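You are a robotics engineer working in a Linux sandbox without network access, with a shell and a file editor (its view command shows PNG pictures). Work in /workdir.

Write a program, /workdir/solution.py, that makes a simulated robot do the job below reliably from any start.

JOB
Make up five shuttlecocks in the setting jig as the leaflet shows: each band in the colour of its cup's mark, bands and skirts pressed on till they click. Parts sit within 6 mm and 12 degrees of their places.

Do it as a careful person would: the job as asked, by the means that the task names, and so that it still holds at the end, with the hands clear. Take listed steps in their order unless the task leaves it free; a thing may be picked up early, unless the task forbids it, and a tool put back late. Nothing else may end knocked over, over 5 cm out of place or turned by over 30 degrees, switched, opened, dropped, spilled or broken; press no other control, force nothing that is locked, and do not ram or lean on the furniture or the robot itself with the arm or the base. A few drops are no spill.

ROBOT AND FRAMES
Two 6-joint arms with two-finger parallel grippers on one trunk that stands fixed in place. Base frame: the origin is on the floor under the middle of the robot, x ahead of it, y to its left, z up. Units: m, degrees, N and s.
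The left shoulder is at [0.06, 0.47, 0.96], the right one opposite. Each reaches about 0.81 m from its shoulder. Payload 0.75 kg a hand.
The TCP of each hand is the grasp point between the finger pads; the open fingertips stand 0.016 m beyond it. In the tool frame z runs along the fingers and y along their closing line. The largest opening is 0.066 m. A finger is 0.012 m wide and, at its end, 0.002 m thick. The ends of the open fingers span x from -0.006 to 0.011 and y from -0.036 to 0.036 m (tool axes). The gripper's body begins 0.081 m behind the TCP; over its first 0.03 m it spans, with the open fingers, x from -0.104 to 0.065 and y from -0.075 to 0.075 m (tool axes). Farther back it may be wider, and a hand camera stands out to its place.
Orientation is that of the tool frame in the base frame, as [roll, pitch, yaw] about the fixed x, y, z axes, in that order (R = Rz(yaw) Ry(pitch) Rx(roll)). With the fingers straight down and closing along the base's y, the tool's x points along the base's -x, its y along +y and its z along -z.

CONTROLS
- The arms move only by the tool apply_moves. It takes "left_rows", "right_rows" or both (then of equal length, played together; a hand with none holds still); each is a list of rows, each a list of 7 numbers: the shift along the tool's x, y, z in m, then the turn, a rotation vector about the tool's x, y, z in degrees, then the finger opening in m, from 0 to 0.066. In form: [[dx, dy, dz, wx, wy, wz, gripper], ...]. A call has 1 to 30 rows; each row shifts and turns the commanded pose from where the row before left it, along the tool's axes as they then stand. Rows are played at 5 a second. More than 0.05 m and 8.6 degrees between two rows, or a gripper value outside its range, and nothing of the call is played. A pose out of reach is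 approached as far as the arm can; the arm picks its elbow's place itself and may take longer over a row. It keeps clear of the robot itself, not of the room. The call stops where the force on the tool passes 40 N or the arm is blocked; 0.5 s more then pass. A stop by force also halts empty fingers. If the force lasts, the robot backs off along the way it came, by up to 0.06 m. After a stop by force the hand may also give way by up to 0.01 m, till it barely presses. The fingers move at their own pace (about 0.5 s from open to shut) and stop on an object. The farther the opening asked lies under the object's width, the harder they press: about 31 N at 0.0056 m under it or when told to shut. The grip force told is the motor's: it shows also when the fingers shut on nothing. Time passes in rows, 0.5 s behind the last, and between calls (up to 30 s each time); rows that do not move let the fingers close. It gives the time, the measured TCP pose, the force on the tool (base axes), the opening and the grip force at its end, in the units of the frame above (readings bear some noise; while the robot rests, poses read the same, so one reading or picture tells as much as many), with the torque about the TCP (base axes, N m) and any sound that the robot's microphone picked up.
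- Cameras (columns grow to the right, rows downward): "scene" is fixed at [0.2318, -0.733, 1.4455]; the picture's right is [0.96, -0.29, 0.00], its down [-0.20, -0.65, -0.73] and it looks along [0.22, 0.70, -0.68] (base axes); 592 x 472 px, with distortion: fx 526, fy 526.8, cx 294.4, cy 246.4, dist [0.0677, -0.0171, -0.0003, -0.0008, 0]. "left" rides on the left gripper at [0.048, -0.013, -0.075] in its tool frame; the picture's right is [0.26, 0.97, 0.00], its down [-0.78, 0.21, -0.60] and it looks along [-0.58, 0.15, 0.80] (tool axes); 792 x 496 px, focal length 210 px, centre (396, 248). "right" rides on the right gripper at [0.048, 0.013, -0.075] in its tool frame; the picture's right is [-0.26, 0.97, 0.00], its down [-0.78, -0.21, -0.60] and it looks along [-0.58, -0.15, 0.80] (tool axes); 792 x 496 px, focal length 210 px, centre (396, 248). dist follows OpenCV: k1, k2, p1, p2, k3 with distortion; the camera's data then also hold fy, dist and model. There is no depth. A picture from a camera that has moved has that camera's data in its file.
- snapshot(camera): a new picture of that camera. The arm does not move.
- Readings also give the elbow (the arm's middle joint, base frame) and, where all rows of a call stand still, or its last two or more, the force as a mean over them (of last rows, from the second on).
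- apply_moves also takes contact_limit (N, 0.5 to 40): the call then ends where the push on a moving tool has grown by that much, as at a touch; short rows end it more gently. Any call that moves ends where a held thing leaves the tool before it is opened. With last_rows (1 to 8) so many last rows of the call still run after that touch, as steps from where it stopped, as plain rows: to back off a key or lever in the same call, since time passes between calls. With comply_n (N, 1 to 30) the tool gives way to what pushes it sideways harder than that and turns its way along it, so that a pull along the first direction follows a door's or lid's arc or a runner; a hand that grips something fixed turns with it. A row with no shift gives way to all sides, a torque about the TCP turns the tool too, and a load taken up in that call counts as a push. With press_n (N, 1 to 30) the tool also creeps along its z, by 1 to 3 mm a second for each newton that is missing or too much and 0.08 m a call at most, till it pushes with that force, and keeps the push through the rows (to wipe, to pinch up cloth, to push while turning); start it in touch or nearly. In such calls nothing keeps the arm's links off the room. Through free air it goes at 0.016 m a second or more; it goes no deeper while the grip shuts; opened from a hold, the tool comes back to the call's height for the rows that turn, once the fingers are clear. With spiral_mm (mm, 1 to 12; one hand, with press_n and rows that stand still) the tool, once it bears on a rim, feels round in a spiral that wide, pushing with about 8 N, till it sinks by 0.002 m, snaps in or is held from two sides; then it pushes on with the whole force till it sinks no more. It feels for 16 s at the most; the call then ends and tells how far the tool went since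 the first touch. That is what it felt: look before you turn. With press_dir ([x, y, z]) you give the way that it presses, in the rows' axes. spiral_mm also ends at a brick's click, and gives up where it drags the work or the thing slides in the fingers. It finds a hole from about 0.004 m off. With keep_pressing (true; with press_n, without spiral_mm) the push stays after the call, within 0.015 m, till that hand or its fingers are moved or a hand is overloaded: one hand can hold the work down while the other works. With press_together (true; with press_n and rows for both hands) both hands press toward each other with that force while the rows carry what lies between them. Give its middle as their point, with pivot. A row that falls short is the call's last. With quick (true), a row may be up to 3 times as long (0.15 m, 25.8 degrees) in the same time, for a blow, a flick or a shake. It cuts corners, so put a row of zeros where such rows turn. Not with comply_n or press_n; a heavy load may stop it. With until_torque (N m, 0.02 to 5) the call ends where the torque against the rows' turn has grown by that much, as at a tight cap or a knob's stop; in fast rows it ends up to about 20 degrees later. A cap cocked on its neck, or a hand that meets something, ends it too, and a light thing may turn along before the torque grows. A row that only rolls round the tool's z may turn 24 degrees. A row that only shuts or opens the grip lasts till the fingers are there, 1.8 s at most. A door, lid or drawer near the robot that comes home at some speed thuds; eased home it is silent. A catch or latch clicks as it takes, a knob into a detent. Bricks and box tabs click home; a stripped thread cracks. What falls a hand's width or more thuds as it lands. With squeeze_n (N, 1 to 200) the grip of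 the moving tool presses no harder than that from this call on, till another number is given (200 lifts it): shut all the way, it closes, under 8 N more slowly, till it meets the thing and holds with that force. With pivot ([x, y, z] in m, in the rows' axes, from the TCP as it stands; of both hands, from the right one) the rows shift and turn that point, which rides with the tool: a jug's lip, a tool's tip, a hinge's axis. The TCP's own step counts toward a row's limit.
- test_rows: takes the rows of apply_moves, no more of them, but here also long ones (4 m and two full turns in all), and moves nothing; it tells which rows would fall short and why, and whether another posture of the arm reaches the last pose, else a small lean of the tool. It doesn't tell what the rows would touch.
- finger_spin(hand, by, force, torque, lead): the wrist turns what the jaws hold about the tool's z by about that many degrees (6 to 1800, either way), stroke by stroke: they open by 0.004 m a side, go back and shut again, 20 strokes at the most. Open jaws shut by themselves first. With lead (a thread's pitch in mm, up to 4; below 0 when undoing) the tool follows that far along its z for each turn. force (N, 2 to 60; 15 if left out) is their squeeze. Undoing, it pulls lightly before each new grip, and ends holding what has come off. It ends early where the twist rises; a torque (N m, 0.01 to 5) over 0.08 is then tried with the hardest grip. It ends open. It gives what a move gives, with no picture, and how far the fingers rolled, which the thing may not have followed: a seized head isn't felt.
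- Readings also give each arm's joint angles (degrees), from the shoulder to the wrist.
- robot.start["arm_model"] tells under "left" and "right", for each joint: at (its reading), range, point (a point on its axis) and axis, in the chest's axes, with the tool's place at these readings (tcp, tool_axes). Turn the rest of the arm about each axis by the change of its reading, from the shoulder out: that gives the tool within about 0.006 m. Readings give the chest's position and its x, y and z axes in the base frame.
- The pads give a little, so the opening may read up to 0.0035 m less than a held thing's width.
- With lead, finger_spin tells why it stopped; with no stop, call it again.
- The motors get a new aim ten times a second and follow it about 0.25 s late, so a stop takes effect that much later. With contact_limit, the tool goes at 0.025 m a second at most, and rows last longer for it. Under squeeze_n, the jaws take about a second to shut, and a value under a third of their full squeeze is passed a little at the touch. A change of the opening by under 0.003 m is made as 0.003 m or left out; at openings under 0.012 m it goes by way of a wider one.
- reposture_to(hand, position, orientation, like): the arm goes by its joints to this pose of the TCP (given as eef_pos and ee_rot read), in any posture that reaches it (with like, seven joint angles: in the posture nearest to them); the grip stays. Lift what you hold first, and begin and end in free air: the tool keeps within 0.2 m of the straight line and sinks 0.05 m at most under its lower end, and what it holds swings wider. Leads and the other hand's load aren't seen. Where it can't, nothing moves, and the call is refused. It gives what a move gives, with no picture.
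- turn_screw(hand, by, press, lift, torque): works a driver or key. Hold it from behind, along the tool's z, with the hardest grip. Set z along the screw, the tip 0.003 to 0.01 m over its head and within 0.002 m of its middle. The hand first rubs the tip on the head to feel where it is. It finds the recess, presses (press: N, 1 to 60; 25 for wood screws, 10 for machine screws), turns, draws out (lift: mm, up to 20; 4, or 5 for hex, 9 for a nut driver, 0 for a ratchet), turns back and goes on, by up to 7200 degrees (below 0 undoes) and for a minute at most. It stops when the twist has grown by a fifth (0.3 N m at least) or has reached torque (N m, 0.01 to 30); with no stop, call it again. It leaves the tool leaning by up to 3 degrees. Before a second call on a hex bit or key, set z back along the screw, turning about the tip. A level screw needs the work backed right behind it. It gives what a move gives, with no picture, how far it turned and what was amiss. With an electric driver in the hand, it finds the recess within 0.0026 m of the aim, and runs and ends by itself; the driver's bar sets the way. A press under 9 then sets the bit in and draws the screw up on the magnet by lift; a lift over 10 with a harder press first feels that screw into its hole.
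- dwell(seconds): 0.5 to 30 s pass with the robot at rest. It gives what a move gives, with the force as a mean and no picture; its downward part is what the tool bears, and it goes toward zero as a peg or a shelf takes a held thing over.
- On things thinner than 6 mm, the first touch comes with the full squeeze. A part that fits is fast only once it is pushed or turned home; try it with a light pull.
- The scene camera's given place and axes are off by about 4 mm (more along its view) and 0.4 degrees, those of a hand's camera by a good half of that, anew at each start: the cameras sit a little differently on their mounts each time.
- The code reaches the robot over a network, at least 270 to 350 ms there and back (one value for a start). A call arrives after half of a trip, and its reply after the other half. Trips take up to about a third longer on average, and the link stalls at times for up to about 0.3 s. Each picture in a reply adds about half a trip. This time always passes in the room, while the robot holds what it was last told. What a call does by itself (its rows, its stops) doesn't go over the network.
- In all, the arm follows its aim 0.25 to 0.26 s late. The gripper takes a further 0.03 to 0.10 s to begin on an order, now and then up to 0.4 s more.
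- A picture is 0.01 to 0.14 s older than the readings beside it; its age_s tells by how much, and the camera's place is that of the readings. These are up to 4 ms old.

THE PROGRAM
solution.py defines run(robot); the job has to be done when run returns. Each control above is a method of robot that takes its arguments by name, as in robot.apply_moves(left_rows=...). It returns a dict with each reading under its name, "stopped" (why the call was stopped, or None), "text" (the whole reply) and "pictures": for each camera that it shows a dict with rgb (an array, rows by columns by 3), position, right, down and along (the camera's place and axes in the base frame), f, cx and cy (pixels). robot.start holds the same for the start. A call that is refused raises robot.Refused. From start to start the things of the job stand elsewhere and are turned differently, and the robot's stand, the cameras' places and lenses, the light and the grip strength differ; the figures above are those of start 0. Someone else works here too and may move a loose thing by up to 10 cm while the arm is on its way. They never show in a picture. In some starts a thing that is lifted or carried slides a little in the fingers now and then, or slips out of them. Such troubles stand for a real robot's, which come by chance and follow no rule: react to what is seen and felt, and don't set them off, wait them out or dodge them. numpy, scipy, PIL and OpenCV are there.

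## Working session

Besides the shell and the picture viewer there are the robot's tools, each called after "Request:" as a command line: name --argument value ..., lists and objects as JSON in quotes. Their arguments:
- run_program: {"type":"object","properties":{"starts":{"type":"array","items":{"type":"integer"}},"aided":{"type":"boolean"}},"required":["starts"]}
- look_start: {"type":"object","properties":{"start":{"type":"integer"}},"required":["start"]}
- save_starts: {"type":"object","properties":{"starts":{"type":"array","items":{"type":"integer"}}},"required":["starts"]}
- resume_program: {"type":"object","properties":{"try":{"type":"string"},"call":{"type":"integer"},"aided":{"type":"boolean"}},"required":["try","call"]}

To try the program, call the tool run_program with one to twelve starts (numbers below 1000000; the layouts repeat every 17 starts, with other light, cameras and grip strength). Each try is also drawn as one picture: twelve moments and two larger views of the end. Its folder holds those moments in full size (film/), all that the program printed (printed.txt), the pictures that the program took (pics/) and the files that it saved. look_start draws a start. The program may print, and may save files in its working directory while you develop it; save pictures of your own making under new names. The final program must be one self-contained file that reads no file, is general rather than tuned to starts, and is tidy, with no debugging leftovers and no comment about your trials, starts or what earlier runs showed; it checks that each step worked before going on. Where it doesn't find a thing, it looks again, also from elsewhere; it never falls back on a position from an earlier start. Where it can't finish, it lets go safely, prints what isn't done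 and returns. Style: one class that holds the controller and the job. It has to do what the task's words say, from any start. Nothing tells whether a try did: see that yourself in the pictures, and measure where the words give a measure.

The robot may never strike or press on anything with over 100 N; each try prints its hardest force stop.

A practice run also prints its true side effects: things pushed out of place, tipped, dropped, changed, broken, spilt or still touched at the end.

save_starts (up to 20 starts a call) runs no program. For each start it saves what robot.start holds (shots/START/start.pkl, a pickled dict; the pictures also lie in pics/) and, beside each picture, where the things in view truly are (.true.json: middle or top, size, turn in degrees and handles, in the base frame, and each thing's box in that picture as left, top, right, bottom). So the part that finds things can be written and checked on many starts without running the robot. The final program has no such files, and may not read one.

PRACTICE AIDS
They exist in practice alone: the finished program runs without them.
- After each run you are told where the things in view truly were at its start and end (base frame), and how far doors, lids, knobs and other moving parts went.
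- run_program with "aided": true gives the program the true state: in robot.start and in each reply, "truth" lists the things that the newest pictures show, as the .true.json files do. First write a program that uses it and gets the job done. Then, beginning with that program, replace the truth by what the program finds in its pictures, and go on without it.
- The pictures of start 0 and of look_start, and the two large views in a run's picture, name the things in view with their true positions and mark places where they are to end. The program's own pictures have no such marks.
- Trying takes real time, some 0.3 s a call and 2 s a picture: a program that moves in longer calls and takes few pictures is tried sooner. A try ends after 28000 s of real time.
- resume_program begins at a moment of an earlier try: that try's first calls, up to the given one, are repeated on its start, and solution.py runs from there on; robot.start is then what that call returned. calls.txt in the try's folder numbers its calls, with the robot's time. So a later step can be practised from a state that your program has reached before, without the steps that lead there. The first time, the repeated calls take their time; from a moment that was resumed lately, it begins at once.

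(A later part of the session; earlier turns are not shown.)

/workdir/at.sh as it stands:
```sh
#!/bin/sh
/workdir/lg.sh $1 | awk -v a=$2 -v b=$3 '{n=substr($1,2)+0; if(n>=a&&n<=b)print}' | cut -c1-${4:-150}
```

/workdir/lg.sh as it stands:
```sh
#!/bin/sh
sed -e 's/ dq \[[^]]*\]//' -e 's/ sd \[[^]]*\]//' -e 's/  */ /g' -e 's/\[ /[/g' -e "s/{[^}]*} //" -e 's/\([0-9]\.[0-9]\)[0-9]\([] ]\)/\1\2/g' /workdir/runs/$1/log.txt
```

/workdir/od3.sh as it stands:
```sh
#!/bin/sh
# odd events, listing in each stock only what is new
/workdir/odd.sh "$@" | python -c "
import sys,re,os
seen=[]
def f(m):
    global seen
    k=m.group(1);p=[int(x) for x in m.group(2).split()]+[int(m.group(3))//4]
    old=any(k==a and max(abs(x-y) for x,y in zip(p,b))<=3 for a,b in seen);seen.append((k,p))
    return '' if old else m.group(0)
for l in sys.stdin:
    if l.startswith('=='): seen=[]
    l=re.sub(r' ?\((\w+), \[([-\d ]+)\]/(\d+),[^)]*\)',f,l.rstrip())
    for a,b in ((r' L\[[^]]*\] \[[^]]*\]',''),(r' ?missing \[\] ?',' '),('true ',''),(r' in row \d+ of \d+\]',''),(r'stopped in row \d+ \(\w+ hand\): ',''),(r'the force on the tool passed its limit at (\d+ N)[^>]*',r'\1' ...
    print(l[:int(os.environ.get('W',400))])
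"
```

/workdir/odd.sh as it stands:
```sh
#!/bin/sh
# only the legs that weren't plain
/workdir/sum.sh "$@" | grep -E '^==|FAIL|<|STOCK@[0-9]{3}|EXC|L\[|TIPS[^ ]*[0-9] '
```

Request:
run_program --starts '[203,211,217,220,224,228,234,237]' --aided true

```text
start 203: the program ran to its end; ended at 1394 s after 530 calls; force stops 0; side effects: none; picture: runs/036_start203/film.png
truly, at the start (base frame, m): blank cork middle [0.437, 0.279, 0.763], turned -173.0 degrees; setting cone middle [0.583, -0.367, 0.775], turned -59.0 degrees; blank cork middle [0.435, 0.218, 0.757], turned -90.0 degrees; setting cone middle [0.489, -0.016, 0.775], turned 92.0 degrees; blank cork middle [0.435, 0.17, 0.757], turned -90.0 degrees; setting cone middle [0.665, -0.076, 0.775], turned -167.0 degrees; blank cork middle [0.435, 0.122, 0.757], turned -90.0 degrees; setting cone middle [0.688, -0.367, 0.775], turned -131.0 degrees; blank cork middle [0.435, 0.074, 0.757], turned -90.0 degrees; setting cone middle [0.587, -0.23, 0.775], turned -128.0 degrees; green speed band middle [0.435, -0.12, 0.759], turned 90.0 degrees; glued skirt middle [0.5, 0.358, 0.781], turned 90.0 degrees; blue speed band middle [0.435, -0.024, 0.759], turned 90.0 degrees; glued skirt middle [0.59, 0.358, 0.781], turned 90.0 degrees; red speed band middle [0.435, -0.216, 0.759], turned 90.0 degrees; glued skirt middle [0.455, 0.442, 0.781], turned 90.0 degrees
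truly, at the end (base frame, m): blank cork middle [0.565, 0.238, 0.76], turned -179.0 degrees; setting cone middle [0.583, -0.367, 0.775], turned -59.0 degrees; blank cork middle [0.565, 0.154, 0.76], turned -87.0 degrees; setting cone middle [0.489, -0.016, 0.775], turned 92.0 degrees; blank cork middle [0.565, -0.098, 0.76], turned -127.0 degrees; setting cone middle [0.665, -0.076, 0.775], turned -167.0 degrees; blank cork middle [0.565, -0.014, 0.76], turned -154.0 degrees; setting cone middle [0.688, -0.367, 0.775], turned -131.0 degrees; blank cork middle [0.565, 0.07, 0.76], turned -80.0 degrees; setting cone middle [0.587, -0.23, 0.775], turned -128.0 degrees; green speed band middle [0.565, -0.098, 0.768], turned 81.0 degrees; glued skirt middle [0.5, 0.358, 0.781], turned 90.0 degrees; blue speed band middle [0.565, 0.154, 0.768], turned 100.0 degrees; glued skirt middle [0.59, 0.358, 0.781], turned 90.0 degrees; red speed band middle [0.565, 0.07, 0.768], turned -51.0 degrees; glued skirt middle [0.455, 0.442, 0.781], turned 90.0 degrees
All five shuttlecocks are made up.
calls 530 clock 1393.5 cpu 60 real 1569 MB 356

start 211: the program ran to its end; ended at 1390 s after 526 calls; force stops 0; side effects: none; picture: runs/036_start211/film.png
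truly, at the start (base frame, m): blank cork middle [0.435, 0.266, 0.757], turned -90.0 degrees; setting cone middle [0.376, 0.033, 0.775], turned -13.0 degrees; blank cork middle [0.435, 0.218, 0.757], turned -90.0 degrees; setting cone middle [0.598, -0.274, 0.775], turned -154.0 degrees; blank cork middle [0.435, 0.17, 0.757], turned -90.0 degrees; setting cone middle [0.695, -0.171, 0.775], turned -97.0 degrees; blank cork middle [0.435, 0.122, 0.757], turned -90.0 degrees; setting cone middle [0.606, -0.173, 0.775], turned -11.0 degrees; blank cork middle [0.435, 0.074, 0.759], turned -177.0 degrees; setting cone middle [0.51, -0.152, 0.775], turned 100.0 degrees; green speed band middle [0.435, -0.12, 0.759], turned 90.0 degrees; glued skirt middle [0.5, 0.358, 0.781], turned 90.0 degrees; blue speed band middle [0.435, -0.024, 0.759], turned 90.0 degrees; glued skirt middle [0.59, 0.358, 0.781], turned 90.0 degrees; red speed band middle [0.435, -0.216, 0.759], turned 90.0 degrees; glued skirt middle [0.455, 0.442, 0.781], turned 90.0 degrees
truly, at the end (base frame, m): blank cork middle [0.565, 0.238, 0.76], turned -92.0 degrees; setting cone middle [0.376, 0.033, 0.775], turned -13.0 degrees; blank cork middle [0.565, 0.154, 0.76], turned -85.0 degrees; setting cone middle [0.598, -0.274, 0.775], turned -154.0 degrees; blank cork middle [0.565, -0.098, 0.76], turned -125.0 degrees; setting cone middle [0.695, -0.171, 0.775], turned -97.0 degrees; blank cork middle [0.565, 0.07, 0.76], turned -89.0 degrees; setting cone middle [0.606, -0.173, 0.775], turned -11.0 degrees; blank cork middle [0.565, -0.014, 0.76], turned 91.0 degrees; setting cone middle [0.51, -0.152, 0.775], turned 100.0 degrees; green speed band middle [0.565, -0.098, 0.768], turned 90.0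 degrees; glued skirt middle [0.5, 0.358, 0.781], turned 90.0 degrees; blue speed band middle [0.565, 0.154, 0.768], turned 108.0 degrees; glued skirt middle [0.59, 0.358, 0.781], turned 90.0 degrees; red speed band middle [0.565, 0.07, 0.768], turned 100.0 degrees; glued skirt middle [0.455, 0.442, 0.781], turned 90.0 degrees
All five shuttlecocks are made up.
calls 526 clock 1390.0 cpu 60 real 1576 MB 358

start 217: the program ran to its end; ended at 1473 s after 574 calls; force stops 1, the hardest at 40 N; side effects: none; picture: runs/036_start217/film.png
truly, at the start (base frame, m): blank cork middle [0.434, 0.279, 0.763], turned 32.0 degrees; setting cone middle [0.675, -0.302, 0.775], turned 64.0 degrees; blank cork middle [0.435, 0.218, 0.757], turned -90.0 degrees; setting cone middle [0.68, -0.107, 0.775], turned -76.0 degrees; blank cork middle [0.435, 0.17, 0.757], turned -90.0 degrees; setting cone middle [0.563, -0.18, 0.775], turned -37.0 degrees; blank cork middle [0.435, 0.122, 0.757], turned -90.0 degrees; setting cone middle [0.505, -0.069, 0.775], turned -140.0 degrees; blank cork middle [0.435, 0.074, 0.757], turned -90.0 degrees; setting cone middle [0.553, -0.309, 0.775], turned -8.0 degrees; green speed band middle [0.435, -0.12, 0.759], turned 90.0 degrees; glued skirt middle [0.5, 0.358, 0.781], turned 90.0 degrees; blue speed band middle [0.435, -0.024, 0.759], turned 90.0 degrees; glued skirt middle [0.59, 0.358, 0.781], turned 90.0 degrees; red speed band middle [0.435, -0.216, 0.759], turned 90.0 degrees; glued skirt middle [0.455, 0.442, 0.781], turned 90.0 degrees
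truly, at the end (base frame, m): blank cork middle [0.565, 0.238, 0.759], turned 31.0 degrees; setting cone middle [0.675, -0.302, 0.775], turned 64.0 degrees; blank cork middle [0.565, 0.154, 0.76], turned -86.0 degrees; setting cone middle [0.68, -0.107, 0.775], turned -76.0 degrees; blank cork middle [0.565, -0.098, 0.76], turned -111.0 degrees; blank cork middle [0.565, -0.014, 0.76], turned -152.0 degrees; setting cone middle [0.505, -0.069, 0.775], turned -140.0 degrees; blank cork middle [0.565, 0.07, 0.76], turned -77.0 degrees; setting cone middle [0.553, -0.309, 0.775], turned -8.0 degrees; green speed band middle [0.565, -0.098, 0.768], turned 105.0 degrees; glued skirt middle [0.5, 0.358, 0.781], turned 90.0 degrees; blue speed band middle [0.565, 0.154, 0.768], turned 106.0 degrees; glued skirt middle [0.59, 0.358, 0.781], turned 90.0 degrees; red speed band middle [0.565, 0.07, 0.768], turned -111.0 degrees; glued skirt middle [0.455, 0.442, 0.781], turned 90.0 degrees; blue speed band middle [0.565, -0.014, 0.768], turned -170.0 degrees
All five shuttlecocks are made up.
calls 574 clock 1473.2 cpu 89 real 1665 MB 356

start 220: the program ran to its end; ended at 1396 s after 532 calls; force stops 0; side effects: none; picture: runs/036_start220/film.png
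truly, at the start (base frame, m): blank cork middle [0.437, 0.279, 0.763], turned -173.0 degrees; setting cone middle [0.583, -0.367, 0.775], turned -59.0 degrees; blank cork middle [0.435, 0.218, 0.757], turned -90.0 degrees; setting cone middle [0.489, -0.016, 0.775], turned 92.0 degrees; blank cork middle [0.435, 0.17, 0.757], turned -90.0 degrees; setting cone middle [0.665, -0.076, 0.775], turned -167.0 degrees; blank cork middle [0.435, 0.122, 0.757], turned -90.0 degrees; setting cone middle [0.688, -0.367, 0.775], turned -131.0 degrees; blank cork middle [0.435, 0.074, 0.757], turned -90.0 degrees; setting cone middle [0.587, -0.229, 0.775], turned -128.0 degrees; green speed band middle [0.435, -0.12, 0.759], turned 90.0 degrees; glued skirt middle [0.5, 0.358, 0.781], turned 90.0 degrees; blue speed band middle [0.435, -0.024, 0.759], turned 90.0 degrees; glued skirt middle [0.59, 0.358, 0.781], turned 90.0 degrees; red speed band middle [0.435, -0.216, 0.759], turned 90.0 degrees; glued skirt middle [0.455, 0.442, 0.781], turned 90.0 degrees
truly, at the end (base frame, m): blank cork middle [0.565, 0.238, 0.759], turned -170.0 degrees; setting cone middle [0.583, -0.367, 0.775], turned -59.0 degrees; blank cork middle [0.565, 0.154, 0.76], turned -110.0 degrees; setting cone middle [0.489, -0.016, 0.775], turned 92.0 degrees; blank cork middle [0.565, -0.098, 0.76], turned -128.0 degrees; setting cone middle [0.665, -0.076, 0.775], turned -167.0 degrees; blank cork middle [0.565, -0.014, 0.76], turned -165.0 degrees; setting cone middle [0.688, -0.367, 0.775], turned -131.0 degrees; blank cork middle [0.565, 0.07, 0.76], turned -69.0 degrees; setting cone middle [0.587, -0.229, 0.775], turned -128.0 degrees; green speed band middle [0.565, -0.098, 0.768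], turned 81.0 degrees; glued skirt middle [0.5, 0.358, 0.781], turned 90.0 degrees; blue speed band middle [0.565, 0.154, 0.768], turned 103.0 degrees; glued skirt middle [0.59, 0.358, 0.781], turned 90.0 degrees; red speed band middle [0.565, 0.07, 0.768], turned -25.0 degrees; glued skirt middle [0.455, 0.442, 0.781], turned 90.0 degrees
All five shuttlecocks are made up.
calls 532 clock 1395.8 cpu 60 real 1615 MB 356

start 224: the program ran to its end; ended at 1731 s after 591 calls; force stops 1, the hardest at 185 N; side effects: none; picture: runs/036_start224/film.png
truly, at the start (base frame, m): blank cork middle [0.435, 0.266, 0.757], turned -90.0 degrees; setting cone middle [0.669, 0.177, 0.775], turned 62.0 degrees; blank cork middle [0.435, 0.218, 0.757], turned -90.0 degrees; setting cone middle [0.377, -0.277, 0.775], turned 101.0 degrees; blank cork middle [0.435, 0.17, 0.757], turned -90.0 degrees; setting cone middle [0.663, -0.051, 0.775], turned 115.0 degrees; blank cork middle [0.435, 0.122, 0.757], turned -90.0 degrees; setting cone middle [0.692, -0.275, 0.775], turned 158.0 degrees; blank cork middle [0.435, 0.074, 0.757], turned -90.0 degrees; setting cone middle [0.45, -0.323, 0.775], turned -146.0 degrees; green speed band middle [0.435, -0.12, 0.759], turned 90.0 degrees; glued skirt middle [0.5, 0.358, 0.781], turned 90.0 degrees; blue speed band middle [0.435, -0.024, 0.759], turned 90.0 degrees; glued skirt middle [0.59, 0.358, 0.781], turned 90.0 degrees; red speed band middle [0.435, -0.216, 0.759], turned 90.0 degrees; glued skirt middle [0.455, 0.442, 0.781], turned 90.0 degrees
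truly, at the end (base frame, m): setting cone middle [0.669, 0.177, 0.775], turned 62.0 degrees; blank cork middle [0.565, 0.154, 0.76], turned -85.0 degrees; setting cone middle [0.377, -0.277, 0.775], turned 101.0 degrees; blank cork middle [0.565, -0.098, 0.76], turned -123.0 degrees; setting cone middle [0.663, -0.051, 0.775], turned 115.0 degrees; blank cork middle [0.565, -0.014, 0.761], turned -97.0 degrees; setting cone middle [0.692, -0.275, 0.775], turned 158.0 degrees; blank cork middle [0.565, 0.07, 0.76], turned -60.0 degrees; setting cone middle [0.45, -0.323, 0.775], turned -146.0 degrees; green speed band middle [0.435, -0.12, 0.759], turned 90.0 degrees; glued skirt middle [0.5, 0.358, 0.781], turned 90.0 degrees; blue speed band middle [0.565, 0.154, 0.768], turned 115.0 degrees; glued skirt middle [0.59, 0.358, 0.781], turned 90.0 degrees; red speed band middle [0.749, -0.156, 0.752], turned 102.0 degrees; glued skirt middle [0.455, 0.442, 0.781], turned 90.0 degrees; blue speed band middle [0.435, -0.168, 0.759], turned 90.0 degrees
Not done: the band of cup 3, the band of cup 4, the band of cup 5.
RuntimeError('no band could be fitted in cup 3')
calls 591 clock 1731.0 cpu 299 real 1870 MB 356

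start 228: the program ran to its end; ended at 2180 s after 831 calls; force stops 0; side effects: none; picture: runs/036_start228/film.png
truly, at the start (base frame, m): blank cork middle [0.435, 0.266, 0.757], turned -90.0 degrees; setting cone middle [0.376, 0.033, 0.775], turned -13.0 degrees; blank cork middle [0.435, 0.218, 0.757], turned -90.0 degrees; setting cone middle [0.598, -0.274, 0.775], turned -154.0 degrees; blank cork middle [0.435, 0.17, 0.757], turned -90.0 degrees; setting cone middle [0.695, -0.171, 0.775], turned -97.0 degrees; blank cork middle [0.435, 0.122, 0.757], turned -90.0 degrees; setting cone middle [0.606, -0.173, 0.775], turned -11.0 degrees; blank cork middle [0.435, 0.074, 0.759], turned -177.0 degrees; setting cone middle [0.51, -0.152, 0.775], turned 100.0 degrees; green speed band middle [0.435, -0.12, 0.759], turned 90.0 degrees; glued skirt middle [0.5, 0.358, 0.781], turned 90.0 degrees; blue speed band middle [0.435, -0.024, 0.759], turned 90.0 degrees; glued skirt middle [0.59, 0.358, 0.781], turned 90.0 degrees; red speed band middle [0.435, -0.216, 0.759], turned 90.0 degrees; glued skirt middle [0.455, 0.442, 0.781], turned 90.0 degrees
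truly, at the end (base frame, m): blank cork middle [0.565, 0.238, 0.759], turned -91.0 degrees; setting cone middle [0.376, 0.033, 0.775], turned -13.0 degrees; blank cork middle [0.565, 0.154, 0.76], turned -87.0 degrees; setting cone middle [0.598, -0.274, 0.775], turned -154.0 degrees; blank cork middle [0.565, -0.098, 0.76], turned -122.0 degrees; setting cone middle [0.695, -0.171, 0.775], turned -97.0 degrees; blank cork middle [0.565, 0.07, 0.759], turned -91.0 degrees; setting cone middle [0.606, -0.173, 0.775], turned -11.0 degrees; blank cork middle [0.565, -0.014, 0.76], turned 94.0 degrees; setting cone middle [0.51, -0.152, 0.775], turned 100.0 degrees; green speed band middle [0.565, -0.098, 0.768], turned 89.0 degrees; glued skirt middle [0.5, 0.358, 0.781], turned 90.0 degrees; blue speed band middle [0.565, 0.154, 0.768], turned 105.0 degrees; glued skirt middle [0.59, 0.358, 0.781], turned 90.0 degrees; red speed band middle [0.565, 0.07, 0.768], turned 99.0 degrees; glued skirt middle [0.455, 0.442, 0.781], turned 90.0 degrees
All five shuttlecocks are made up.
calls 831 clock 2179.4 cpu 121 real 2470 MB 354

start 234: the program ran to its end; ended at 1878 s after 705 calls; force stops 0; side effects: none; picture: runs/036_start234/film.png
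truly, at the start (base frame, m): blank cork middle [0.434, 0.279, 0.763], turned 32.0 degrees; setting cone middle [0.675, -0.302, 0.775], turned 64.0 degrees; blank cork middle [0.435, 0.218, 0.757], turned -90.0 degrees; setting cone middle [0.68, -0.107, 0.775], turned -76.0 degrees; blank cork middle [0.435, 0.17, 0.757], turned -90.0 degrees; setting cone middle [0.563, -0.18, 0.775], turned -37.0 degrees; blank cork middle [0.435, 0.122, 0.757], turned -90.0 degrees; setting cone middle [0.505, -0.069, 0.775], turned -140.0 degrees; blank cork middle [0.435, 0.074, 0.757], turned -90.0 degrees; setting cone middle [0.553, -0.309, 0.775], turned -8.0 degrees; green speed band middle [0.435, -0.12, 0.759], turned 90.0 degrees; glued skirt middle [0.5, 0.358, 0.781], turned 90.0 degrees; blue speed band middle [0.435, -0.024, 0.759], turned 90.0 degrees; glued skirt middle [0.59, 0.358, 0.781], turned 90.0 degrees; red speed band middle [0.435, -0.216, 0.759], turned 90.0 degrees; glued skirt middle [0.455, 0.442, 0.781], turned 90.0 degrees
truly, at the end (base frame, m): blank cork middle [0.565, 0.238, 0.76], turned 31.0 degrees; setting cone middle [0.675, -0.302, 0.775], turned 64.0 degrees; blank cork middle [0.565, 0.154, 0.76], turned -87.0 degrees; setting cone middle [0.68, -0.107, 0.775], turned -76.0 degrees; blank cork middle [0.565, -0.098, 0.76], turned -111.0 degrees; setting cone middle [0.563, -0.18, 0.775], turned -37.0 degrees; blank cork middle [0.565, -0.014, 0.76], turned -153.0 degrees; setting cone middle [0.505, -0.069, 0.775], turned -140.0 degrees; blank cork middle [0.565, 0.07, 0.76], turned -76.0 degrees; setting cone middle [0.553, -0.309, 0.775], turned -8.0 degrees; green speed band middle [0.565, -0.098, 0.768], turned 104.0 degrees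; glued skirt middle [0.5, 0.358, 0.781], turned 90.0 degrees; blue speed band middle [0.565, 0.154, 0.768], turned 115.0 degrees; glued skirt middle [0.59, 0.358, 0.781], turned 90.0 degrees; red speed band middle [0.565, 0.07, 0.768], turned -110.0 degrees; glued skirt middle [0.455, 0.442, 0.781], turned 90.0 degrees
All five shuttlecocks are made up.
calls 705 clock 1878.1 cpu 120 real 2094 MB 359

start 237: the program ran to its end; ended at 2781 s after 1027 calls; force stops 0; side effects: none; picture: runs/036_start237/film.png
truly, at the start (base frame, m): blank cork middle [0.437, 0.279, 0.763], turned -173.0 degrees; setting cone middle [0.583, -0.367, 0.775], turned -59.0 degrees; blank cork middle [0.435, 0.218, 0.757], turned -90.0 degrees; setting cone middle [0.489, -0.016, 0.775], turned 92.0 degrees; blank cork middle [0.435, 0.17, 0.757], turned -90.0 degrees; setting cone middle [0.665, -0.076, 0.775], turned -167.0 degrees; blank cork middle [0.435, 0.122, 0.757], turned -90.0 degrees; setting cone middle [0.688, -0.367, 0.775], turned -131.0 degrees; blank cork middle [0.435, 0.074, 0.757], turned -90.0 degrees; setting cone middle [0.587, -0.23, 0.775], turned -128.0 degrees; green speed band middle [0.435, -0.12, 0.759], turned 90.0 degrees; glued skirt middle [0.5, 0.358, 0.781], turned 90.0 degrees; blue speed band middle [0.435, -0.024, 0.759], turned 90.0 degrees; glued skirt middle [0.59, 0.358, 0.781], turned 90.0 degrees; red speed band middle [0.435, -0.216, 0.759], turned 90.0 degrees; glued skirt middle [0.455, 0.442, 0.781], turned 90.0 degrees
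truly, at the end (base frame, m): blank cork middle [0.565, 0.238, 0.76], turned -179.0 degrees; setting cone middle [0.583, -0.367, 0.775], turned -59.0 degrees; blank cork middle [0.565, 0.154, 0.76], turned -88.0 degrees; setting cone middle [0.489, -0.016, 0.775], turned 92.0 degrees; blank cork middle [0.565, -0.098, 0.76], turned -126.0 degrees; setting cone middle [0.665, -0.076, 0.775], turned -167.0 degrees; blank cork middle [0.565, -0.014, 0.76], turned -179.0 degrees; setting cone middle [0.688, -0.367, 0.775], turned -131.0 degrees; blank cork middle [0.565, 0.07, 0.76], turned -71.0 degrees; setting cone middle [0.587, -0.23, 0.775], turned -128.0 degrees; green speed band middle [0.565, -0.098, 0.768], turned 81.0 degrees; glued skirt middle [0.5, 0.358, 0.781], turned 90.0 degrees; blue speed band middle [0.565, 0.154, 0.768], turned 100.0 degrees; glued skirt middle [0.59, 0.358, 0.781], turned 90.0 degrees; red speed band middle [0.565, 0.07, 0.768], turned -47.0 degrees; glued skirt middle [0.455, 0.442, 0.781], turned 90.0 degrees
All five shuttlecocks are made up.
calls 1027 clock 2780.8 cpu 191 real 3076 MB 354
```

```bash
cd /workdir; W=240 ./od3.sh 036_start224 036_start203 036_start211 036_start217 036_start220 036_start228 036_start234 036_start237 | grep -v '^$' | head -90
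```

```text
== 036_start224
131 R cork [0 72 6] g33 >3 q0.7 P3.5/3 q0.8 P-0.6/3 ok T[0. -0. 1.3]/7
360 L band red [55 -75 0] g27 >2 q0.8 P5.2/3 q0.7 <396 185 N> P5.8/3 ok
399 L band red [130 20 25] g27 FAILED S@434 (band, [315 -206 9]/53, [0 -0 1]/130) S@465 S@496 S@527 S@558 S@589 EXC
== 036_start203
== 036_start211
== 036_start217
229 L band green [0 -122 16] g27 >0 q0.7 P5.2/3 q0.7 P-0.6/6! ok
450 L band blue [130 -64 25] g33 <475 40 N> FAILED S@512 (band, [127 -62 22]/0) TIPS-0.6/15! R27 ok T[0. 0. 0.1]/0
== 036_start220
138 L cork [0 72 6] g33 >3 q0.8 P-0.8/3 ok T[0. 0. 0.3]/4
171 L cork [0 120 6] g8 >[-0 24 6] q0.9 P5.2/3 q0.9 P-0.1/3 ok T[-1. 1. 0.7]/0
== 036_start228
147 L cork [-3 16 13]/62 g33 >3 q0.8 SLID P7.5/3 q0.8 P7.4/3 q0.9 P-0.4/3 ok T[0. 0. 0.3]/3
301 L band blue [0 -74 16] g21 >1 q0.5 P6.0/3 q0.6 P5.5/3 q0.6 P5.8/3 q0.5 P1.1/3 ok TIPS-0.0/9! L15 ok T[0. 0. 0.1]/0
475 R band blue [0 -218 16] g33 >3 <487 the held thing left the tool]> FAILED S@524 (band, [57 -125 0]/0)
559 R band blue [130 -64 25] g33 >3 q0.8 P-3.6/24 ok TIPS-1.1/27 R28 FAILED
671 R band blue [130 -64 30]/180 g117 >[59 -402 12] q0.6 P5.8/3 FAILED S@733 (band, [68 -407 0]/0)
== 036_start234
234 L band green [0 -122 16] g27 >0 q0.7 <261 the held thing left the tool]> P5.1/0 ok TIPS-1.4/18! L8 ok T[0. 0. 0.1]/1
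363 L band red [57 -50 0] g27 >2 q0.7 P5.5/3 q0.7 P5.1/3 q0.7 P5.0/3 q0.7 P0.8/3 ok
461 R band blue [0 -218 16] g33 >3 q0.3 SLID FAILED >[57 -375 -0] q0.7 SLID P2.2/3 ok S@530 (band, [58 -374 0]/0)
530 R band blue [58 -374 0] g27 >3 q0.6 P4.4/3 q0.7 SLID FAILED >[57 -25 0] q0.7 P-0.2/3 ok S@603 (band, [60 -24 0]/0)
603 L band blue [60 -24 0] g33 >3 q0.7 P2.3/3 q0.7 P1.7/3 ok
== 036_start237
45 L cork [1 228 11] g8 >0 q0.8 P-1.0/3 ok T[0. 0. 0.3]/4
352 L band red [57 -0 0] g21 >2 q0.7 P5.4/3 q0.7 P1.0/3 ok
425 R band blue [0 -218 16] g33 >3 <441 the held thing left the tool]> FAILED S@477 (band, [118 -104 8]/0)
502 R band blue [130 -64 25] g33 >3 q0.7 P0.0/27 ok R33 FAILED
588 R band blue [130 -64 30]/180 g132 >[57 -327 12] q0.1 P-2.1/3 FAILED S@647 (band, [55 -335 0]/0)
647 R band blue [55 -335 0] g33 >3 q0.8 P4.2/3 q0.8 P4.3/3 q0.7 P4.9/3 q0.8 P4.2/3 q0.7 SLID P4.0/3 q0.7 P4.5/3 FAILED >[57 -125 0] q0.7 P-1.0/3 ok S@784 (band, [58 -124 0]/0)
784 R band blue [58 -124 0] g33 >3 q0.7 P6.2/3 q0.8 P6.0/3 q0.8 P6.0/3 q0.6 P5.8/3 q0.7 P5.5/3 q0.7 P5.3/3 FAILED >[220 -310 -0] q0.8 P-1.2/3 ok S@910 (band, [224 -308 0]/0)
```

```bash
cd /workdir; n=$(grep -m1 'STOP' runs/036_start224/log.txt | sed 's/^\[\([0-9]*\)\].*/\1/'); ./at.sh 036_start224 $((n-22)) $((n+4)) 330
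```

```text
[374] go l at [130.1 19.9 61.7] err [1.2 0.3 -1.8] top 64 w 25.8
[375] look l band put innov [-0.1 -0.6 0.3] [-0. 0. -0.] 272 0.88
[375] LOAD [0.1 -0.2 -0.5] [0.4 -2.4] q 0.8 w 25.8 true [0.5 -0.9 -0.7]/0 
[376] go l at [129.2 20.1 55.1] err [0.5 -0.3 0.9] top 62 w 26.0
[377] push 0 z 51.4 err [-0.3 0.1 -1.2] F [5. -0. 2.] w 25.8
[378] push 0 z 49.9 err [0.3 0.3 -0.2] F [-16. -1. 3.] w 26.0
[379] push 0 z 50.2 err [0.7 0. 1.6] F [7. 0. 0.] w 26.0
[380] push 1 z 48.8 err [0.4 0.1 0.1] F [15. 0. 1.] w 26.0
[381] push 1 z 48.8 err [0.6 0. 1.4] F [-5. -0. 4.] w 26.0
[382] push 3 z 48.3 err [-0.2 0. 0.9] F [2. 1. 7.] w 26.0
[382] PRESS 7 calls above 5.2 push 3 click False w 26.0
[383] go l at [128.7 20.6 57.1] err [-0.2 -0.3 -0.1] top 57 w 25.8
[384] look l band put innov [0. 0.1 -0.2] [0. -0. -0.] 272 0.90
[384] LOAD [0.6 -0.1 -0.9] [-0.2 -1.9] q 0.7 w 25.8 true [1.4 -0.1 -0.6]/1 
[385] go l at [128.9 20. 54.9] err [0.2 -0.6 0.7] top 57 w 25.8
[386] push 0 z 51.9 err [0.2 -0.1 -0.6] F [-17. -0. 3.] w 25.8
[387] push 0 z 48.6 err [-0.7 0.5 -1.5] F [1. 1. 2.] w 25.8
[388] push 0 z 48.1 err [-1.1 -0.6 -1.4] F [-12. -0. 1.] w 25.8
[389] push 0 z 52.4 err [1.9 -0.8 2.9] F [-2. -1. -2.] w 25.8
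[390] push 0 z 49.7 err [-0.3 -1.1 -0.5] F [12. -1. -2.] w 25.8
[391] push 0 z 49.7 err [-0.3 -1.1 0.2] F [10. -1. -1.] w 25.8
[392] push 0 z 50.2 err [0.5 0.5 0.8] F [-3. -1. -1.] w 25.8
[393] push 0 z 48.6 err [-0.2 0.3 -0.2] F [-13. 0. 2.] w 25.8
[394] push 0 z 48.5 err [0.1 0.3 1.3] F [-8. 0. 5.] w 25.8
[395] push 1 z 49.0 err [0.3 0.1 1.8] F [-0. -0. 6.] w 25.8
[396] TEXT STOP ['stopped in row 5 (left hand): the force on the tool passed its limit at 185 N (the readings are from after the stop); the commanded pose is now the measured one']
[396] push 3 z 51.7 err [2.8 5.9 4.1] F [7. 0. -5.] w 0.0
[396] PRESS 12 calls above 5.8 push 3 click False w 0.0
[397] grip l 12 w 12.0 0.1 at [135.3 23.4 52.2]
[398] go l at [140.8 18.6 133.5] err [7.4 -0.2 31.3] top 102 w 12.0
[399] PUT ok 
[399] PICK left band red [130. 20. 25.]/0 grasp 27 q [-40. 65. 51. 6. 36. -5.]
[400] go l at [128.6 20.8 105.8] err [0.2 -0.2 -0.1] top 129 w 38.0
```

```bash
cd /workdir; ./at.sh 036_start224 368 374 110; for a in "228 481 488" "234 243 262" "237 435 442" "217 470 477" "234 469 478"; do set -- $a; echo "== $1"; ./at.sh 036_start$1 $2 $3 125 | grep -v 'look\|refine cone'; done
```

```text
[368] push 0 z 22.7 err [1.1 -1.2 0.7] F [5. -1. 2.] w 38.2
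[369] push 0 z 18.1 err [-1.8 -0.4 -2.2] F [-16. -0. 3.] w 38.2
[370] push 0 z 18.5 err [0.1 0.5 -0.4] F [-8. -0. 2.] w 38.2
[371] grip l 0 w 26.8 5.2 at [54.7 -74.1 18.2]
[372] grip l 0 w 26.0 31.1 at [55.2 -73.9 18.2]
[373] go l at [55.6 -73.4 28. ] err [-0.2 0.6 -0.2] top 28 w 26.0
[373] PUT 2 [130. 20. 25.]/0 q [-41. 65. 51. 6. 36. -5.]
[374] go l at [130.1 19.9 61.7] err [1.2 0.3 -1.8] top 64 w 25.8
== 228
[481] refine band [0. -218. 16.]/0 step [0.9 -0.9 -1.2] [-2.9 -4.7] q 0.66/72 
[482] go r at [-1.7 -215.7 39. ] err [0.9 -0.1 1.1] top 43 w 37.9
[483] push 0 z 36.0 err [0.3 -0.1 -0.4] F [-4. -1. 3.] w 37.9
[484] grip r 0 w 26.2 6.9 at [-2.2 -216.2 36. ]
[485] grip r 0 w 25.4 26.7 at [-2.2 -216.2 36. ]
[486] go r at [-2.4 -217. 46.2] err [-0.8 -0.4 0.1] top 46 w 25.4
[486] PUT 3 [130. -64. 25.]/0 q [41. 69. 42. 0. 35. 13.]
[487] TEXT STOP ['stopped in row 24 (right hand): the held thing left the tool; the commanded pose is now the measured one']
[487] go r at [127.4 -63.8 81. ] err [0.7 1.3 15.5] top 80 w 0.0
[487] PUT FAILED 
[488] grip r 12 w 12.0 0.0 at [127.2 -63.5 81.1]
== 234
[243] go l at [-1.2 -121. 39.7] err [0.3 -0.6 1.7] top 43 w 38.4
[244] push 0 z 38.4 err [0.5 0.1 1.2] F [-16. -1. 3.] w 38.4
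[245] push 0 z 36.1 err [0.4 -0.2 0.2] F [4. -0. 2.] w 38.4
[246] grip l 0 w 27.0 5.2 at [-1.5 -120.7 35.7]
[247] grip l 0 w 26.0 30.6 at [-1.6 -120.8 35.7]
[248] go l at [-0.3 -121.5 46.8] err [1.3 0.7 1.1] top 46 w 26.0
[248] PUT 0 [130. 188. 25.]/0 q [-26. 49. 81. 13. 22. -28.]
[249] go l at [128.6 188.3 64.8] err [0.3 0.1 -0. ] top 65 w 26.0
[250] LOAD [0.5 -0.1 -1.5] [0.2 -2.1] q 0.7 w 26.0 true [0.7 0.3 -0.1]/0 
[251] go l at [127.9 188.5 56.1] err [-0.4 -0.1 0.4] top 65 w 26.0
[252] push 0 z 54.5 err [0.1 0.1 0.9] F [-10. 0. 3.] w 26.0
[253] push 0 z 53.2 err [1. -0.1 1.2] F [-1. 0. 3.] w 26.0
[254] push 0 z 52.4 err [0.6 -0.3 0.7] F [-4. -1. 3.] w 26.0
[255] push 0 z 52.1 err [-0.8 0.3 0.4] F [3. -0. -2.] w 26.0
[256] push 0 z 50.9 err [-0.6 -0.5 -0.8] F [-2. -1. 3.] w 26.0
[257] push 0 z 50.3 err [-0.7 0.7 -0.7] F [-10. -0. 2.] w 26.0
[258] push 0 z 53.7 err [2.6 -0. 2.7] F [-6. -0. -1.] w 26.0
[259] push 0 z 52.2 err [0.6 0. -0.1] F [12. 0. -6.] w 26.0
[260] push 0 z 49.7 err [-1.1 -0.2 -1.1] F [-2. -1. 3.] w 26.0
[261] TEXT STOP ['stopped in row 5 (left hand): the held thing left the tool; the commanded pose is now the measured one']
[261] push 0 z 48.1 err [-0.4 12.9 -0.2] F [1. -0. 1.] w 0.0
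[261] PRESS 11 calls above 5.1 push 0 click False w 0.0
[262] grip l 12 w 12.1 0.0 at [133.8 200.5 48.4]
== 237
[435] push 0 z 35.7 err [-0.2 -0.8 0.2] F [6. 1. -4.] w 37.4
[436] push 0 z 35.2 err [-0.6 -1.1 -0.2] F [6. 0. -3.] w 37.4
[437] push 0 z 35.4 err [-0.2 -0.3 0.5] F [-7. -0. 4.] w 37.4
[438] grip r 0 w 26.2 8.1 at [0.4 -221.2 34.9]
[439] grip r 0 w 25.6 28.5 at [0.2 -221.3 34.8]
[440] go r at [0.1 -221.8 44.7] err [-0.3 -0.4 -0.1] top 45 w 25.6
[440] PUT 3 [130. -64. 25.]/0 q [40. 75. 32. 13. 45. -33.]
[441] TEXT STOP ['stopped in row 20 (right hand): the held thing left the tool; the commanded pose is now the measured one']
[441] go r at [126.6 -67.9 72. ] err [-2.3 -0.1 8.1] top 72 w 0.0
[441] PUT FAILED 
[442] grip r 12 w 12.2 0.0 at [126.1 -67.8 71.2]
== 217
[470] push 0 z 24.0 err [-33. 3. -20.7] F [-27. 0. 24.] w 37.6
[471] push 0 z 24.0 err [-33. 3. -20.7] F [-27. 1. 24.] w 37.6
[472] push 0 z 24.0 err [-33. 3. -20.7] F [-27. 1. 24.] w 37.6
[473] go l at [100.6 -34. 24.1] err [2.5 -0.9 8.5] top 26 w 37.6
[474] push 0 z 24.1 err [-33.5 3. -20.7] F [-21. -0. 19.] w 37.6
[475] TEXT STOP ['stopped in row 6 (left hand): the force on the tool passed its limit at 40 N (the readings are from after t
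[475] push 0 z 24.5 err [-33.1 2.9 -20.2] F [-1. 0. 6.] w 37.6
[475] PICK FAILED
[476] go l at [103.2 -36.9 88.8] err [3.4 -0.3 14.2] top 75 w 37.6
[477] SURVEY
== 234
[469] go r at [-2.3 -209.7 35.6] err [0.9 0.6 0.8] top 39 w 37.5
[470] push 0 z 31.6 err [0.3 0.8 -1.5] F [-4. 1. 2.] w 37.5
[471] push 0 z 31.0 err [-1.6 0.3 -0.8] F [12. 1. -6.] w 37.5
[472] push 0 z 31.9 err [0.7 0.7 0.1] F [-14. 0. 3.] w 37.5
[473] push 0 z 32.4 err [0.6 0.3 0.6] F [1. -1. -2.] w 37.5
[474] push 0 z 31.6 err [-1. 0.5 -0.5] F [10. -0. -2.] w 37.5
[475] push 0 z 31.8 err [0.2 0.5 0. ] F [-6. -0. -0.] w 37.5
[476] grip r 0 w 26.0 6.9 at [-2.1 -209.7 31.7]
[477] grip r 0 w 25.4 29.8 at [-2.1 -209.7 31.7]
[478] go r at [-3. -210.3 40.2] err [-1.1 0.3 -1.5] top 42 w 25.4
[478] PUT 3 [130. -64. 25.]/0 q [44. 71. 39. -15. 40. -143.]
```

```bash
cd /workdir; for f in runs/*/log.txt; do grep -H 'passed its limit' $f | sed 's/runs\///; s/\/log.txt//; s/TEXT STOP.*row \([0-9]*\) .*limit at \([0-9]*\) N.*/r\1 \2N/'; done | tr '\n' ';' | cut -c1-2500; echo; f=$(grep -l '178 N' runs/*/log.txt); r=$(echo $f | cut -d/ -f2); n=$(grep -m1 '178 N' $f | sed 's/^\[\([0-9]*\)\].*/\1/'); ./at.sh $r $((n-4)) $((n+2)) 200
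```

```text
009_start11:[243] TEXT stopped in row 10 (right hand): the force on the tool passed its limit at 42 N (the readings are from after the stop); the commanded pose is now the measured one ['stops so far: 1, the hardest at 42 N', 'stopped in row 10 (right hand): the force on the tool passed its limit at 42 N (the readings are from after the stop); the commanded pose is now the measured one'] {'clock': 756.0, "right joints allow a turn about the tool's z of": [180.0, -170.0], 'stops so far': '1, the hardest at 42 N'};017_start3:[111] r7 40N;017_start3:[313] r3 40N;017_start3:[317] r12 40N;017_start3:[321] r13 40N;017_start3:[325] r15 40N;017_start3:[329] r20 40N;017_start3:[437] r3 40N;017_start3:[441] r13 40N;017_start3:[445] r15 40N;017_start3:[449] r16 40N;017_start3:[453] r18 40N;017_start3:[457] r16 40N;021_start18:[762] r10 41N;021_start30:[518] r5 40N;022_start70:[164] r6 43N;022_start70:[857] r5 44N;022_start70:[888] r3 44N;022_start75:[633] r1 51N;022_start75:[804] r10 53N;022_start81:[1135] r27 40N;022_start84:[289] r6 40N;023_start77:[646] r13 40N;024_start109:[479] r4 40N;028_start120:[182] r6 45N;028_start120:[242] r4 40N;028_start122:[250] r5 42N;028_start122:[310] r5 42N;028_start122:[442] r3 40N;028_start122:[504] r6 40N;028_start122:[600] r7 40N;029_start136:[824] r7 41N;029_start136:[1241] r6 41N;030_start140:[378] r20 40N;030_start140:[485] r16 40N;030_start140:[966] r17 40N;030_start140:[1195] r1 40N;030_start140:[2222] r23 40N;030_start141:[646] r17 42N;030_start141:[932] r16 40N;030_start144:[903] r6 40N;030_start144:[1024] r1 178N;030_start147:[467] r21 40N;030_start149:[552] r19 43N;031_start154:[288] r1 40N;031_start162:[953] r1 46N;033_start166:[228] r1 40N;033_start176:[402] r7 43N;033_start187:[448] r6 40N;034_start182:[522] r6 42N;034_start194:[517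] r1 45N;035_start195:[285] r2 40N;035_start200:[793] r7 42N;035_start200:[979] r8 40N;035_start200:[1458] r7 61N;035_start207:[279] r1 40N;035_start211:[1117] r1 40N;036_start217:[475] r6 40N;036_start224:[396] r5 185N;

[1020] go r at [120.2 22.5 62.5] err [-0.3 0.2 0.3] top 114 w 37.7
[1021] look r band pick innov [-0.2 -0. -0.3] [0. 0.1 -0. ] 145 0.55
[1021] refine band [129.5 19. 31.1]/174 step [0.3 -0.5 0.8] [2.7 1. ] q 0.35/72 true [0.2 1.1 -0.3]/178
[1022] go r at [120.2 22. 44.9] err [-0.9 -0.1 0.6] top 62 w 37.7
[1023] push 0 z 42.8 err [-0.1 -0.5 0.4] F [-7. 1. 4.] w 37.7
[1024] TEXT STOP ['stopped in row 1 (right hand): the force on the tool passed its limit at 178 N (the readings are from after the stop); the commanded pose is now the measured one']
[1024] grip r 0 w 26.7 0.1 at [146.7 67.7 177.4]
[1024] PICK FAILED
[1025] TEXT None ['heard: thud']
[1025] grip r 39 w 38.6 0.1 at [147. 70. 189.]
```

```bash
cd /workdir; ./at.sh 036_start217 450 458 135 | grep -v 'refine cone'; cd dev; export OMP_NUM_THREADS=1; python b1.py 021 >/dev/null; cat > b3.py <<'EOF'
import pickle,numpy as np,sys
np.set_printoptions(suppress=True,precision=1,linewidth=200)
H,T=pickle.load(open('/tmp/b1.pkl','rb'))
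def low(h):
    t=np.radians(h['g']);pos=abs(h['q'][5])<100
    return h['zg']-16*np.cos(t)-(8 if pos else 2)*np.sin(t)
R=sys.argv[1]
x=[h for h in H if h['run'][:3]==R]
print(len(x),sum(not h['click'] for h in x),'regrips',[(h['g'],int(h['click'])) for h in x if h['z0']>20])
for h in H:
    if 30<h['g']<60 and h['run'][:3]>=(sys.argv[2:] or [R])[0]:
        P=h['P'][h['P'][:,0]>=3]
        if len(P): print(h['run'],h['n'],h['arm'],h['cup'],h['q'][[2,3,5]],'z0 %d low %.1f w %.1f/%.1f'%(h['z0'],low(h),h['w0'],h['w']),h['L'][[0,2,4]],'OK ' if h['click'] else 'BAD','ab %.1f>%.1f p%d'%(P[0,1]-P[-1,1]+h['above'],h['above'],h['push']),P[:,2:4].mean(0))
EOF
python b3.py 036 021
```

```text
[450] go r at [120.4 -69.4 66.8] err [-0.1 -1. -0.5] top 67 w 37.6
[450] PUT ok 
[450] PICK left band blue [130. -64. 25.]/0 grasp 33 q [-42. 75. 32. -7. 39. 8.]
[452] go r at [-49.8 -452. 230.3] err [1.3 0.6 1.4] top 229 w 37.6
[454] go l at [128.7 -61.6 106.2] err [0.3 0.6 0.4] top 229 w 37.6
[455] look l band pick innov [0.1 -0.1 -0. ] [0. -0. -0.] 256 0.81
[455] refine band [130. -64. 25.]/0 step [1.4 -0.4 1.8] [11.2 -0.1] q 0.62/47 
[456] go l at [127.9 -62.6 54.1] err [0.4 -0.7 0.7] top 106 w 37.6
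[457] look l band pick innov [-0.2 0.1 -0.1] [-0. 0.1 0. ] 169 0.67
[457] refine band [130. -64. 25.]/0 step [-0.6 -0.2 2.5] [-8.7 -14. ] q 0.65/61 
[458] push 0 z 26.4 err [-32.1 3.8 -27. ] F [17. -1. -5.] w 37.6
31 6 regrips [(27, 0), (33, 1), (27, 1), (33, 0), (27, 1), (27, 1), (33, 1), (27, 1), (33, 0), (33, 0), (33, 1), (27, 1), (33, 1), (27, 1), (33, 0), (33, 0), (33, 1)]
02130 492 l 0 [ 80.  42. -80.] z0 16 low -2.4 w 26.4/26.1 [-0.9  0.1 -3.5] BAD ab 0.9>-0.1 p27 [ 0.2 -0.2]
024118 529 r 3 [ 36.   3. -13.] z0 16 low -0.8 w 26.4/25.7 [-0.1 -1.5 -3.1] OK  ab 2.3>0.2 p12 [ 0.  -0.1]
031150 1224 r 1 [ 38.  28. 123.] z0 0 low 0.7 w 25.6/25.3 [-0.7  1.7  0.9] OK  ab 1.6>0.4 p9 [-0.2 -1.1]
031152 170 l 0 [ 79.  45. -79.] z0 16 low 0.5 w 26.1/26.1 [-0.1  0.7 -0.8] OK  ab -0.2>-1.8 p15 [-0.  -0.3]
031152 1109 r 3 [ 36.   2. -13.] z0 8 low 1.6 w 25.7/25.7 [ 0.9 -1.2 -2.8] OK  ab 1.2>-0.2 p12 [ 0.2 -0.2]
033169 556 r 3 [ 35.   3. -13.] z0 16 low -0.2 w 25.6/25.6 [-0.1 -1.8 -3.1] OK  ab 1.2>0.1 p12 [0.4 0.1]
034181 423 r 2 [42. -4. -3.] z0 16 low -0.6 w 26.0/25.6 [ 0.1 -0.6 -1.9] OK  ab 1.0>-0.2 p18 [ 0.3 -0.3]
034183 509 r 3 [40. 10. -7.] z0 16 low 0.1 w 26.1/26.1 [ 0.2 -2.  -3. ] OK  ab 1.4>-0.0 p9 [0.8 0.2]
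034190 536 r 3 [ 43.   8. -10.] z0 16 low 1.1 w 25.8/25.8 [ 0.7 -0.6 -2. ] OK  ab 0.0>-2.5 p18 [-0.1  0.1]
034194 722 r 3 [42.  0. 13.] z0 16 low 0.2 w 26.3/26.3 [ 0.4  0.1 -2.9] OK  ab -0.2>-1.4 p12 [0.5 0.1]
035198 584 r 2 [42. -4. -2.] z0 16 low 0.8 w 25.5/25.5 [-0.4 -0.2 -3.1] OK  ab 0.4>-0.4 p12 [ 0.7 -0.3]
035200 1632 r 3 [40. -4. 17.] z0 16 low -0.3 w 26.2/26.2 [ 0.6 -2.1 -2.5] OK  ab 1.2>-0.1 p18 [ 0.5 -0.3]
035203 547 r 3 [ 36.   3. -14.] z0 16 low -1.0 w 26.4/25.7 [-0.6 -1.3 -1.9] BAD ab 0.5>0.6 p27 [ 0.8 -0.2]
035207 600 r 3 [ 43.   8. -10.] z0 16 low 0.3 w 25.9/25.9 [ 0.4 -1.3 -2.5] OK  ab 0.8>-1.0 p9 [0.2 0.2]
035211 701 r 3 [42. -0. 13.] z0 16 low -0.4 w 25.9/25.9 [ 1.  -1.6 -2.9] BAD ab 0.7>-1.4 p27 [0.1 0.4]
035211 1085 r 3 [  41.  -12. -146.] z0 0 low 0.2 w 25.7/25.6 [-1.1 -0.8  0.2] BAD ab 3.0>-1.8 p27 [ 0.2 -0.1]
035211 1308 r 3 [  42.  -12. -146.] z0 0 low -0.4 w 25.7/25.7 [-1.  -0.7  0. ] BAD ab 1.3>-1.2 p27 [0.2 0.1]
035211 1649 r 3 [42.  0. 12.] z0 0 low 1.5 w 25.5/25.6 [ 1.2 -1.2 -1.3] BAD ab -0.2>-3.2 p27 [-0.2  0.3]
036203 487 r 3 [ 32.  13. -33.] z0 25 low 2.8 w 25.7/25.4 [ 1.   0.9 -0.3] OK  ab -1.5>-2.6 p12 [-0.  -0.3]
036211 453 r 3 [42. -0. 13.] z0 25 low 1.2 w 25.7/25.6 [0.9 0.6 3.3] BAD ab -0.0>-2.9 p27 [0.2 0.3]
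036220 484 r 3 [ 31.  13. -33.] z0 25 low 2.1 w 26.0/26.2 [ 0.6 -0.  -2.4] OK  ab -0.4>-2.4 p15 [-0.   0.2]
036228 603 r 3 [42. -0. 13.] z0 25 low 1.9 w 26.2/26.2 [ 0.8 -0.5 -0. ] BAD ab -0.5>-3.6 p24 [-0.3  0.8]
036228 669 r 3 [ 39.  25. -31.] z0 25 low 1.7 w 26.2/26.4 [ 0.2 -0.9 -1.4] BAD ab -0.4>-3.5 p18 [-0.1  0.1]
036228 787 r 3 [ 39.  25. -32.] z0 25 low 3.7 w 26.2/26.2 [ 0.1 -0.1 -2. ] OK  ab 0.0>-1.6 p9 [0.5 0.3]
036234 666 l 3 [32. -8.  8.] z0 25 low 0.5 w 26.0/26.0 [-0.2  1.2  0.5] OK  ab -1.3>-2.1 p12 [ 0.8 -0. ]
036237 543 r 3 [ 32.  13. -33.] z0 25 low -0.5 w 26.2/26.2 [-0.  -1.2 -1.1] BAD ab -0.3>0.0 p27 [ 0.1 -0.1]
036237 586 r 3 [ 31.  13. -32.] z0 25 low 1.2 w 25.9/25.9 [ 1.  -1.7 -1.1] BAD ab -0.2>-1.8 p27 [-0.1 -0.2]
036237 977 l 3 [32. -4.  8.] z0 25 low 2.4 w 25.9/26.2 [ 0.3  0.4 -2.1] OK  ab -0.6>-2.5 p12 [ 0.2 -0.3]
```

```bash
cd /workdir/dev; export OMP_NUM_THREADS=1; cat > b4.py <<'EOF'
import pickle,sys,numpy as np
np.set_printoptions(suppress=True,precision=1,linewidth=200)
for a in sys.argv[1:]:
    run,cup,rng=a.split(':');lo,hi=map(int,rng.split('-'));L=pickle.load(open('/workdir/runs/%s/log.pkl'%run,'rb'));last=None;print(run)
    for e in L:
        if e['kind']!='look' or not lo<=e['n']<=hi or not e['truth']: continue
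        org=np.r_[np.round((e['station'][:2,3]-(35,0))/50)*50+(35,0),740];c=np.array([130,188-84*int(cup),0])
        s=' '.join('%s %s/%d'%(t['name'][-4:],(np.array(t['centre'])*1000-org-c).round().astype(int),t.get('tilt',0)) for t in e['truth'] if 'centre' in t and np.linalg.norm(np.array(t['centre'])*1000-org-c)<36)
        if s!=last and s: print('  ',e['n'],e['tag'],s);last=s
EOF
python b4.py 036_start211:3:400-490 036_start228:3:540-800 036_start237:3:480-1000 036_start224:2:380-402 036_start234:3:480-680; python -c "
import pickle
L=pickle.load(open('/workdir/runs/036_start211/log.pkl','rb'))
print([t for t in L[-1]['truth'] if 'band' in t['name']][0])"
```

```text
036_start211
   403 band put cork [ 0  0 20]/0
   420 band pick cork [ 0  0 20]/6 band [ 1  0 30]/6
   431 band put cork [ 0  0 20]/6
   457 press cork [ 0  0 20]/1 band [ 0  0 29]/1
   484 band pick cork [ 0  0 20]/0
036_start228
   541 band put cork [ 0  0 20]/1
   561 band pick cork [ 0  0 20]/0
   574 band put cork [ 0  0 21]/8
   607 press cork [ 0  0 20]/0
   652 band put cork [ 0  0 20]/2
   674 band pick cork [ 0  0 20]/0
   687 band put cork [ 0  0 20]/5
   763 band pick cork [ 0  0 20]/0
   773 band put cork [ 0  0 20]/3
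   791 band pick cork [ 0  0 20]/0
036_start237
   481 band pick cork [ 0  0 20]/0
   513 band put cork [ 0  0 20]/5
   548 band pick cork [ 0  0 20]/0
   602 band put cork [ 0  0 20]/1
   673 band put cork [ 0  0 20]/3
   681 band put cork [ 0  0 20]/0
   696 band put cork [ 0  0 20]/4
   712 band put cork [ 0  0 20]/0
   721 band put cork [ 0  0 20]/8
   735 band put cork [ 0  0 20]/0
   821 band put cork [ 0  0 20]/1
   830 band put cork [ 0  0 20]/0
   840 band put cork [ 0  0 20]/3
   848 band put cork [ 0  0 20]/0
   862 band put cork [ 0  0 20]/1
   946 band pick cork [ 0  0 20]/0
   960 band put cork [ 0  0 20]/4
   983 band pick cork [ 0  0 20]/0
036_start224
   384 band put cork [ 0  0 20]/0
036_start234
   481 band put cork [ 0  0 20]/0
   639 band pick cork [ 0  0 20]/1
   672 band pick cork [ 0  0 20]/0
{'name': 'green speed band', 'centre': [0.565, -0.098, 0.768], 'size': [0.027, 0.027, 0.006], 'yaw': 90.0, 'tilt': 0, 'foot_top_z': [0.765, 0.771]}
```

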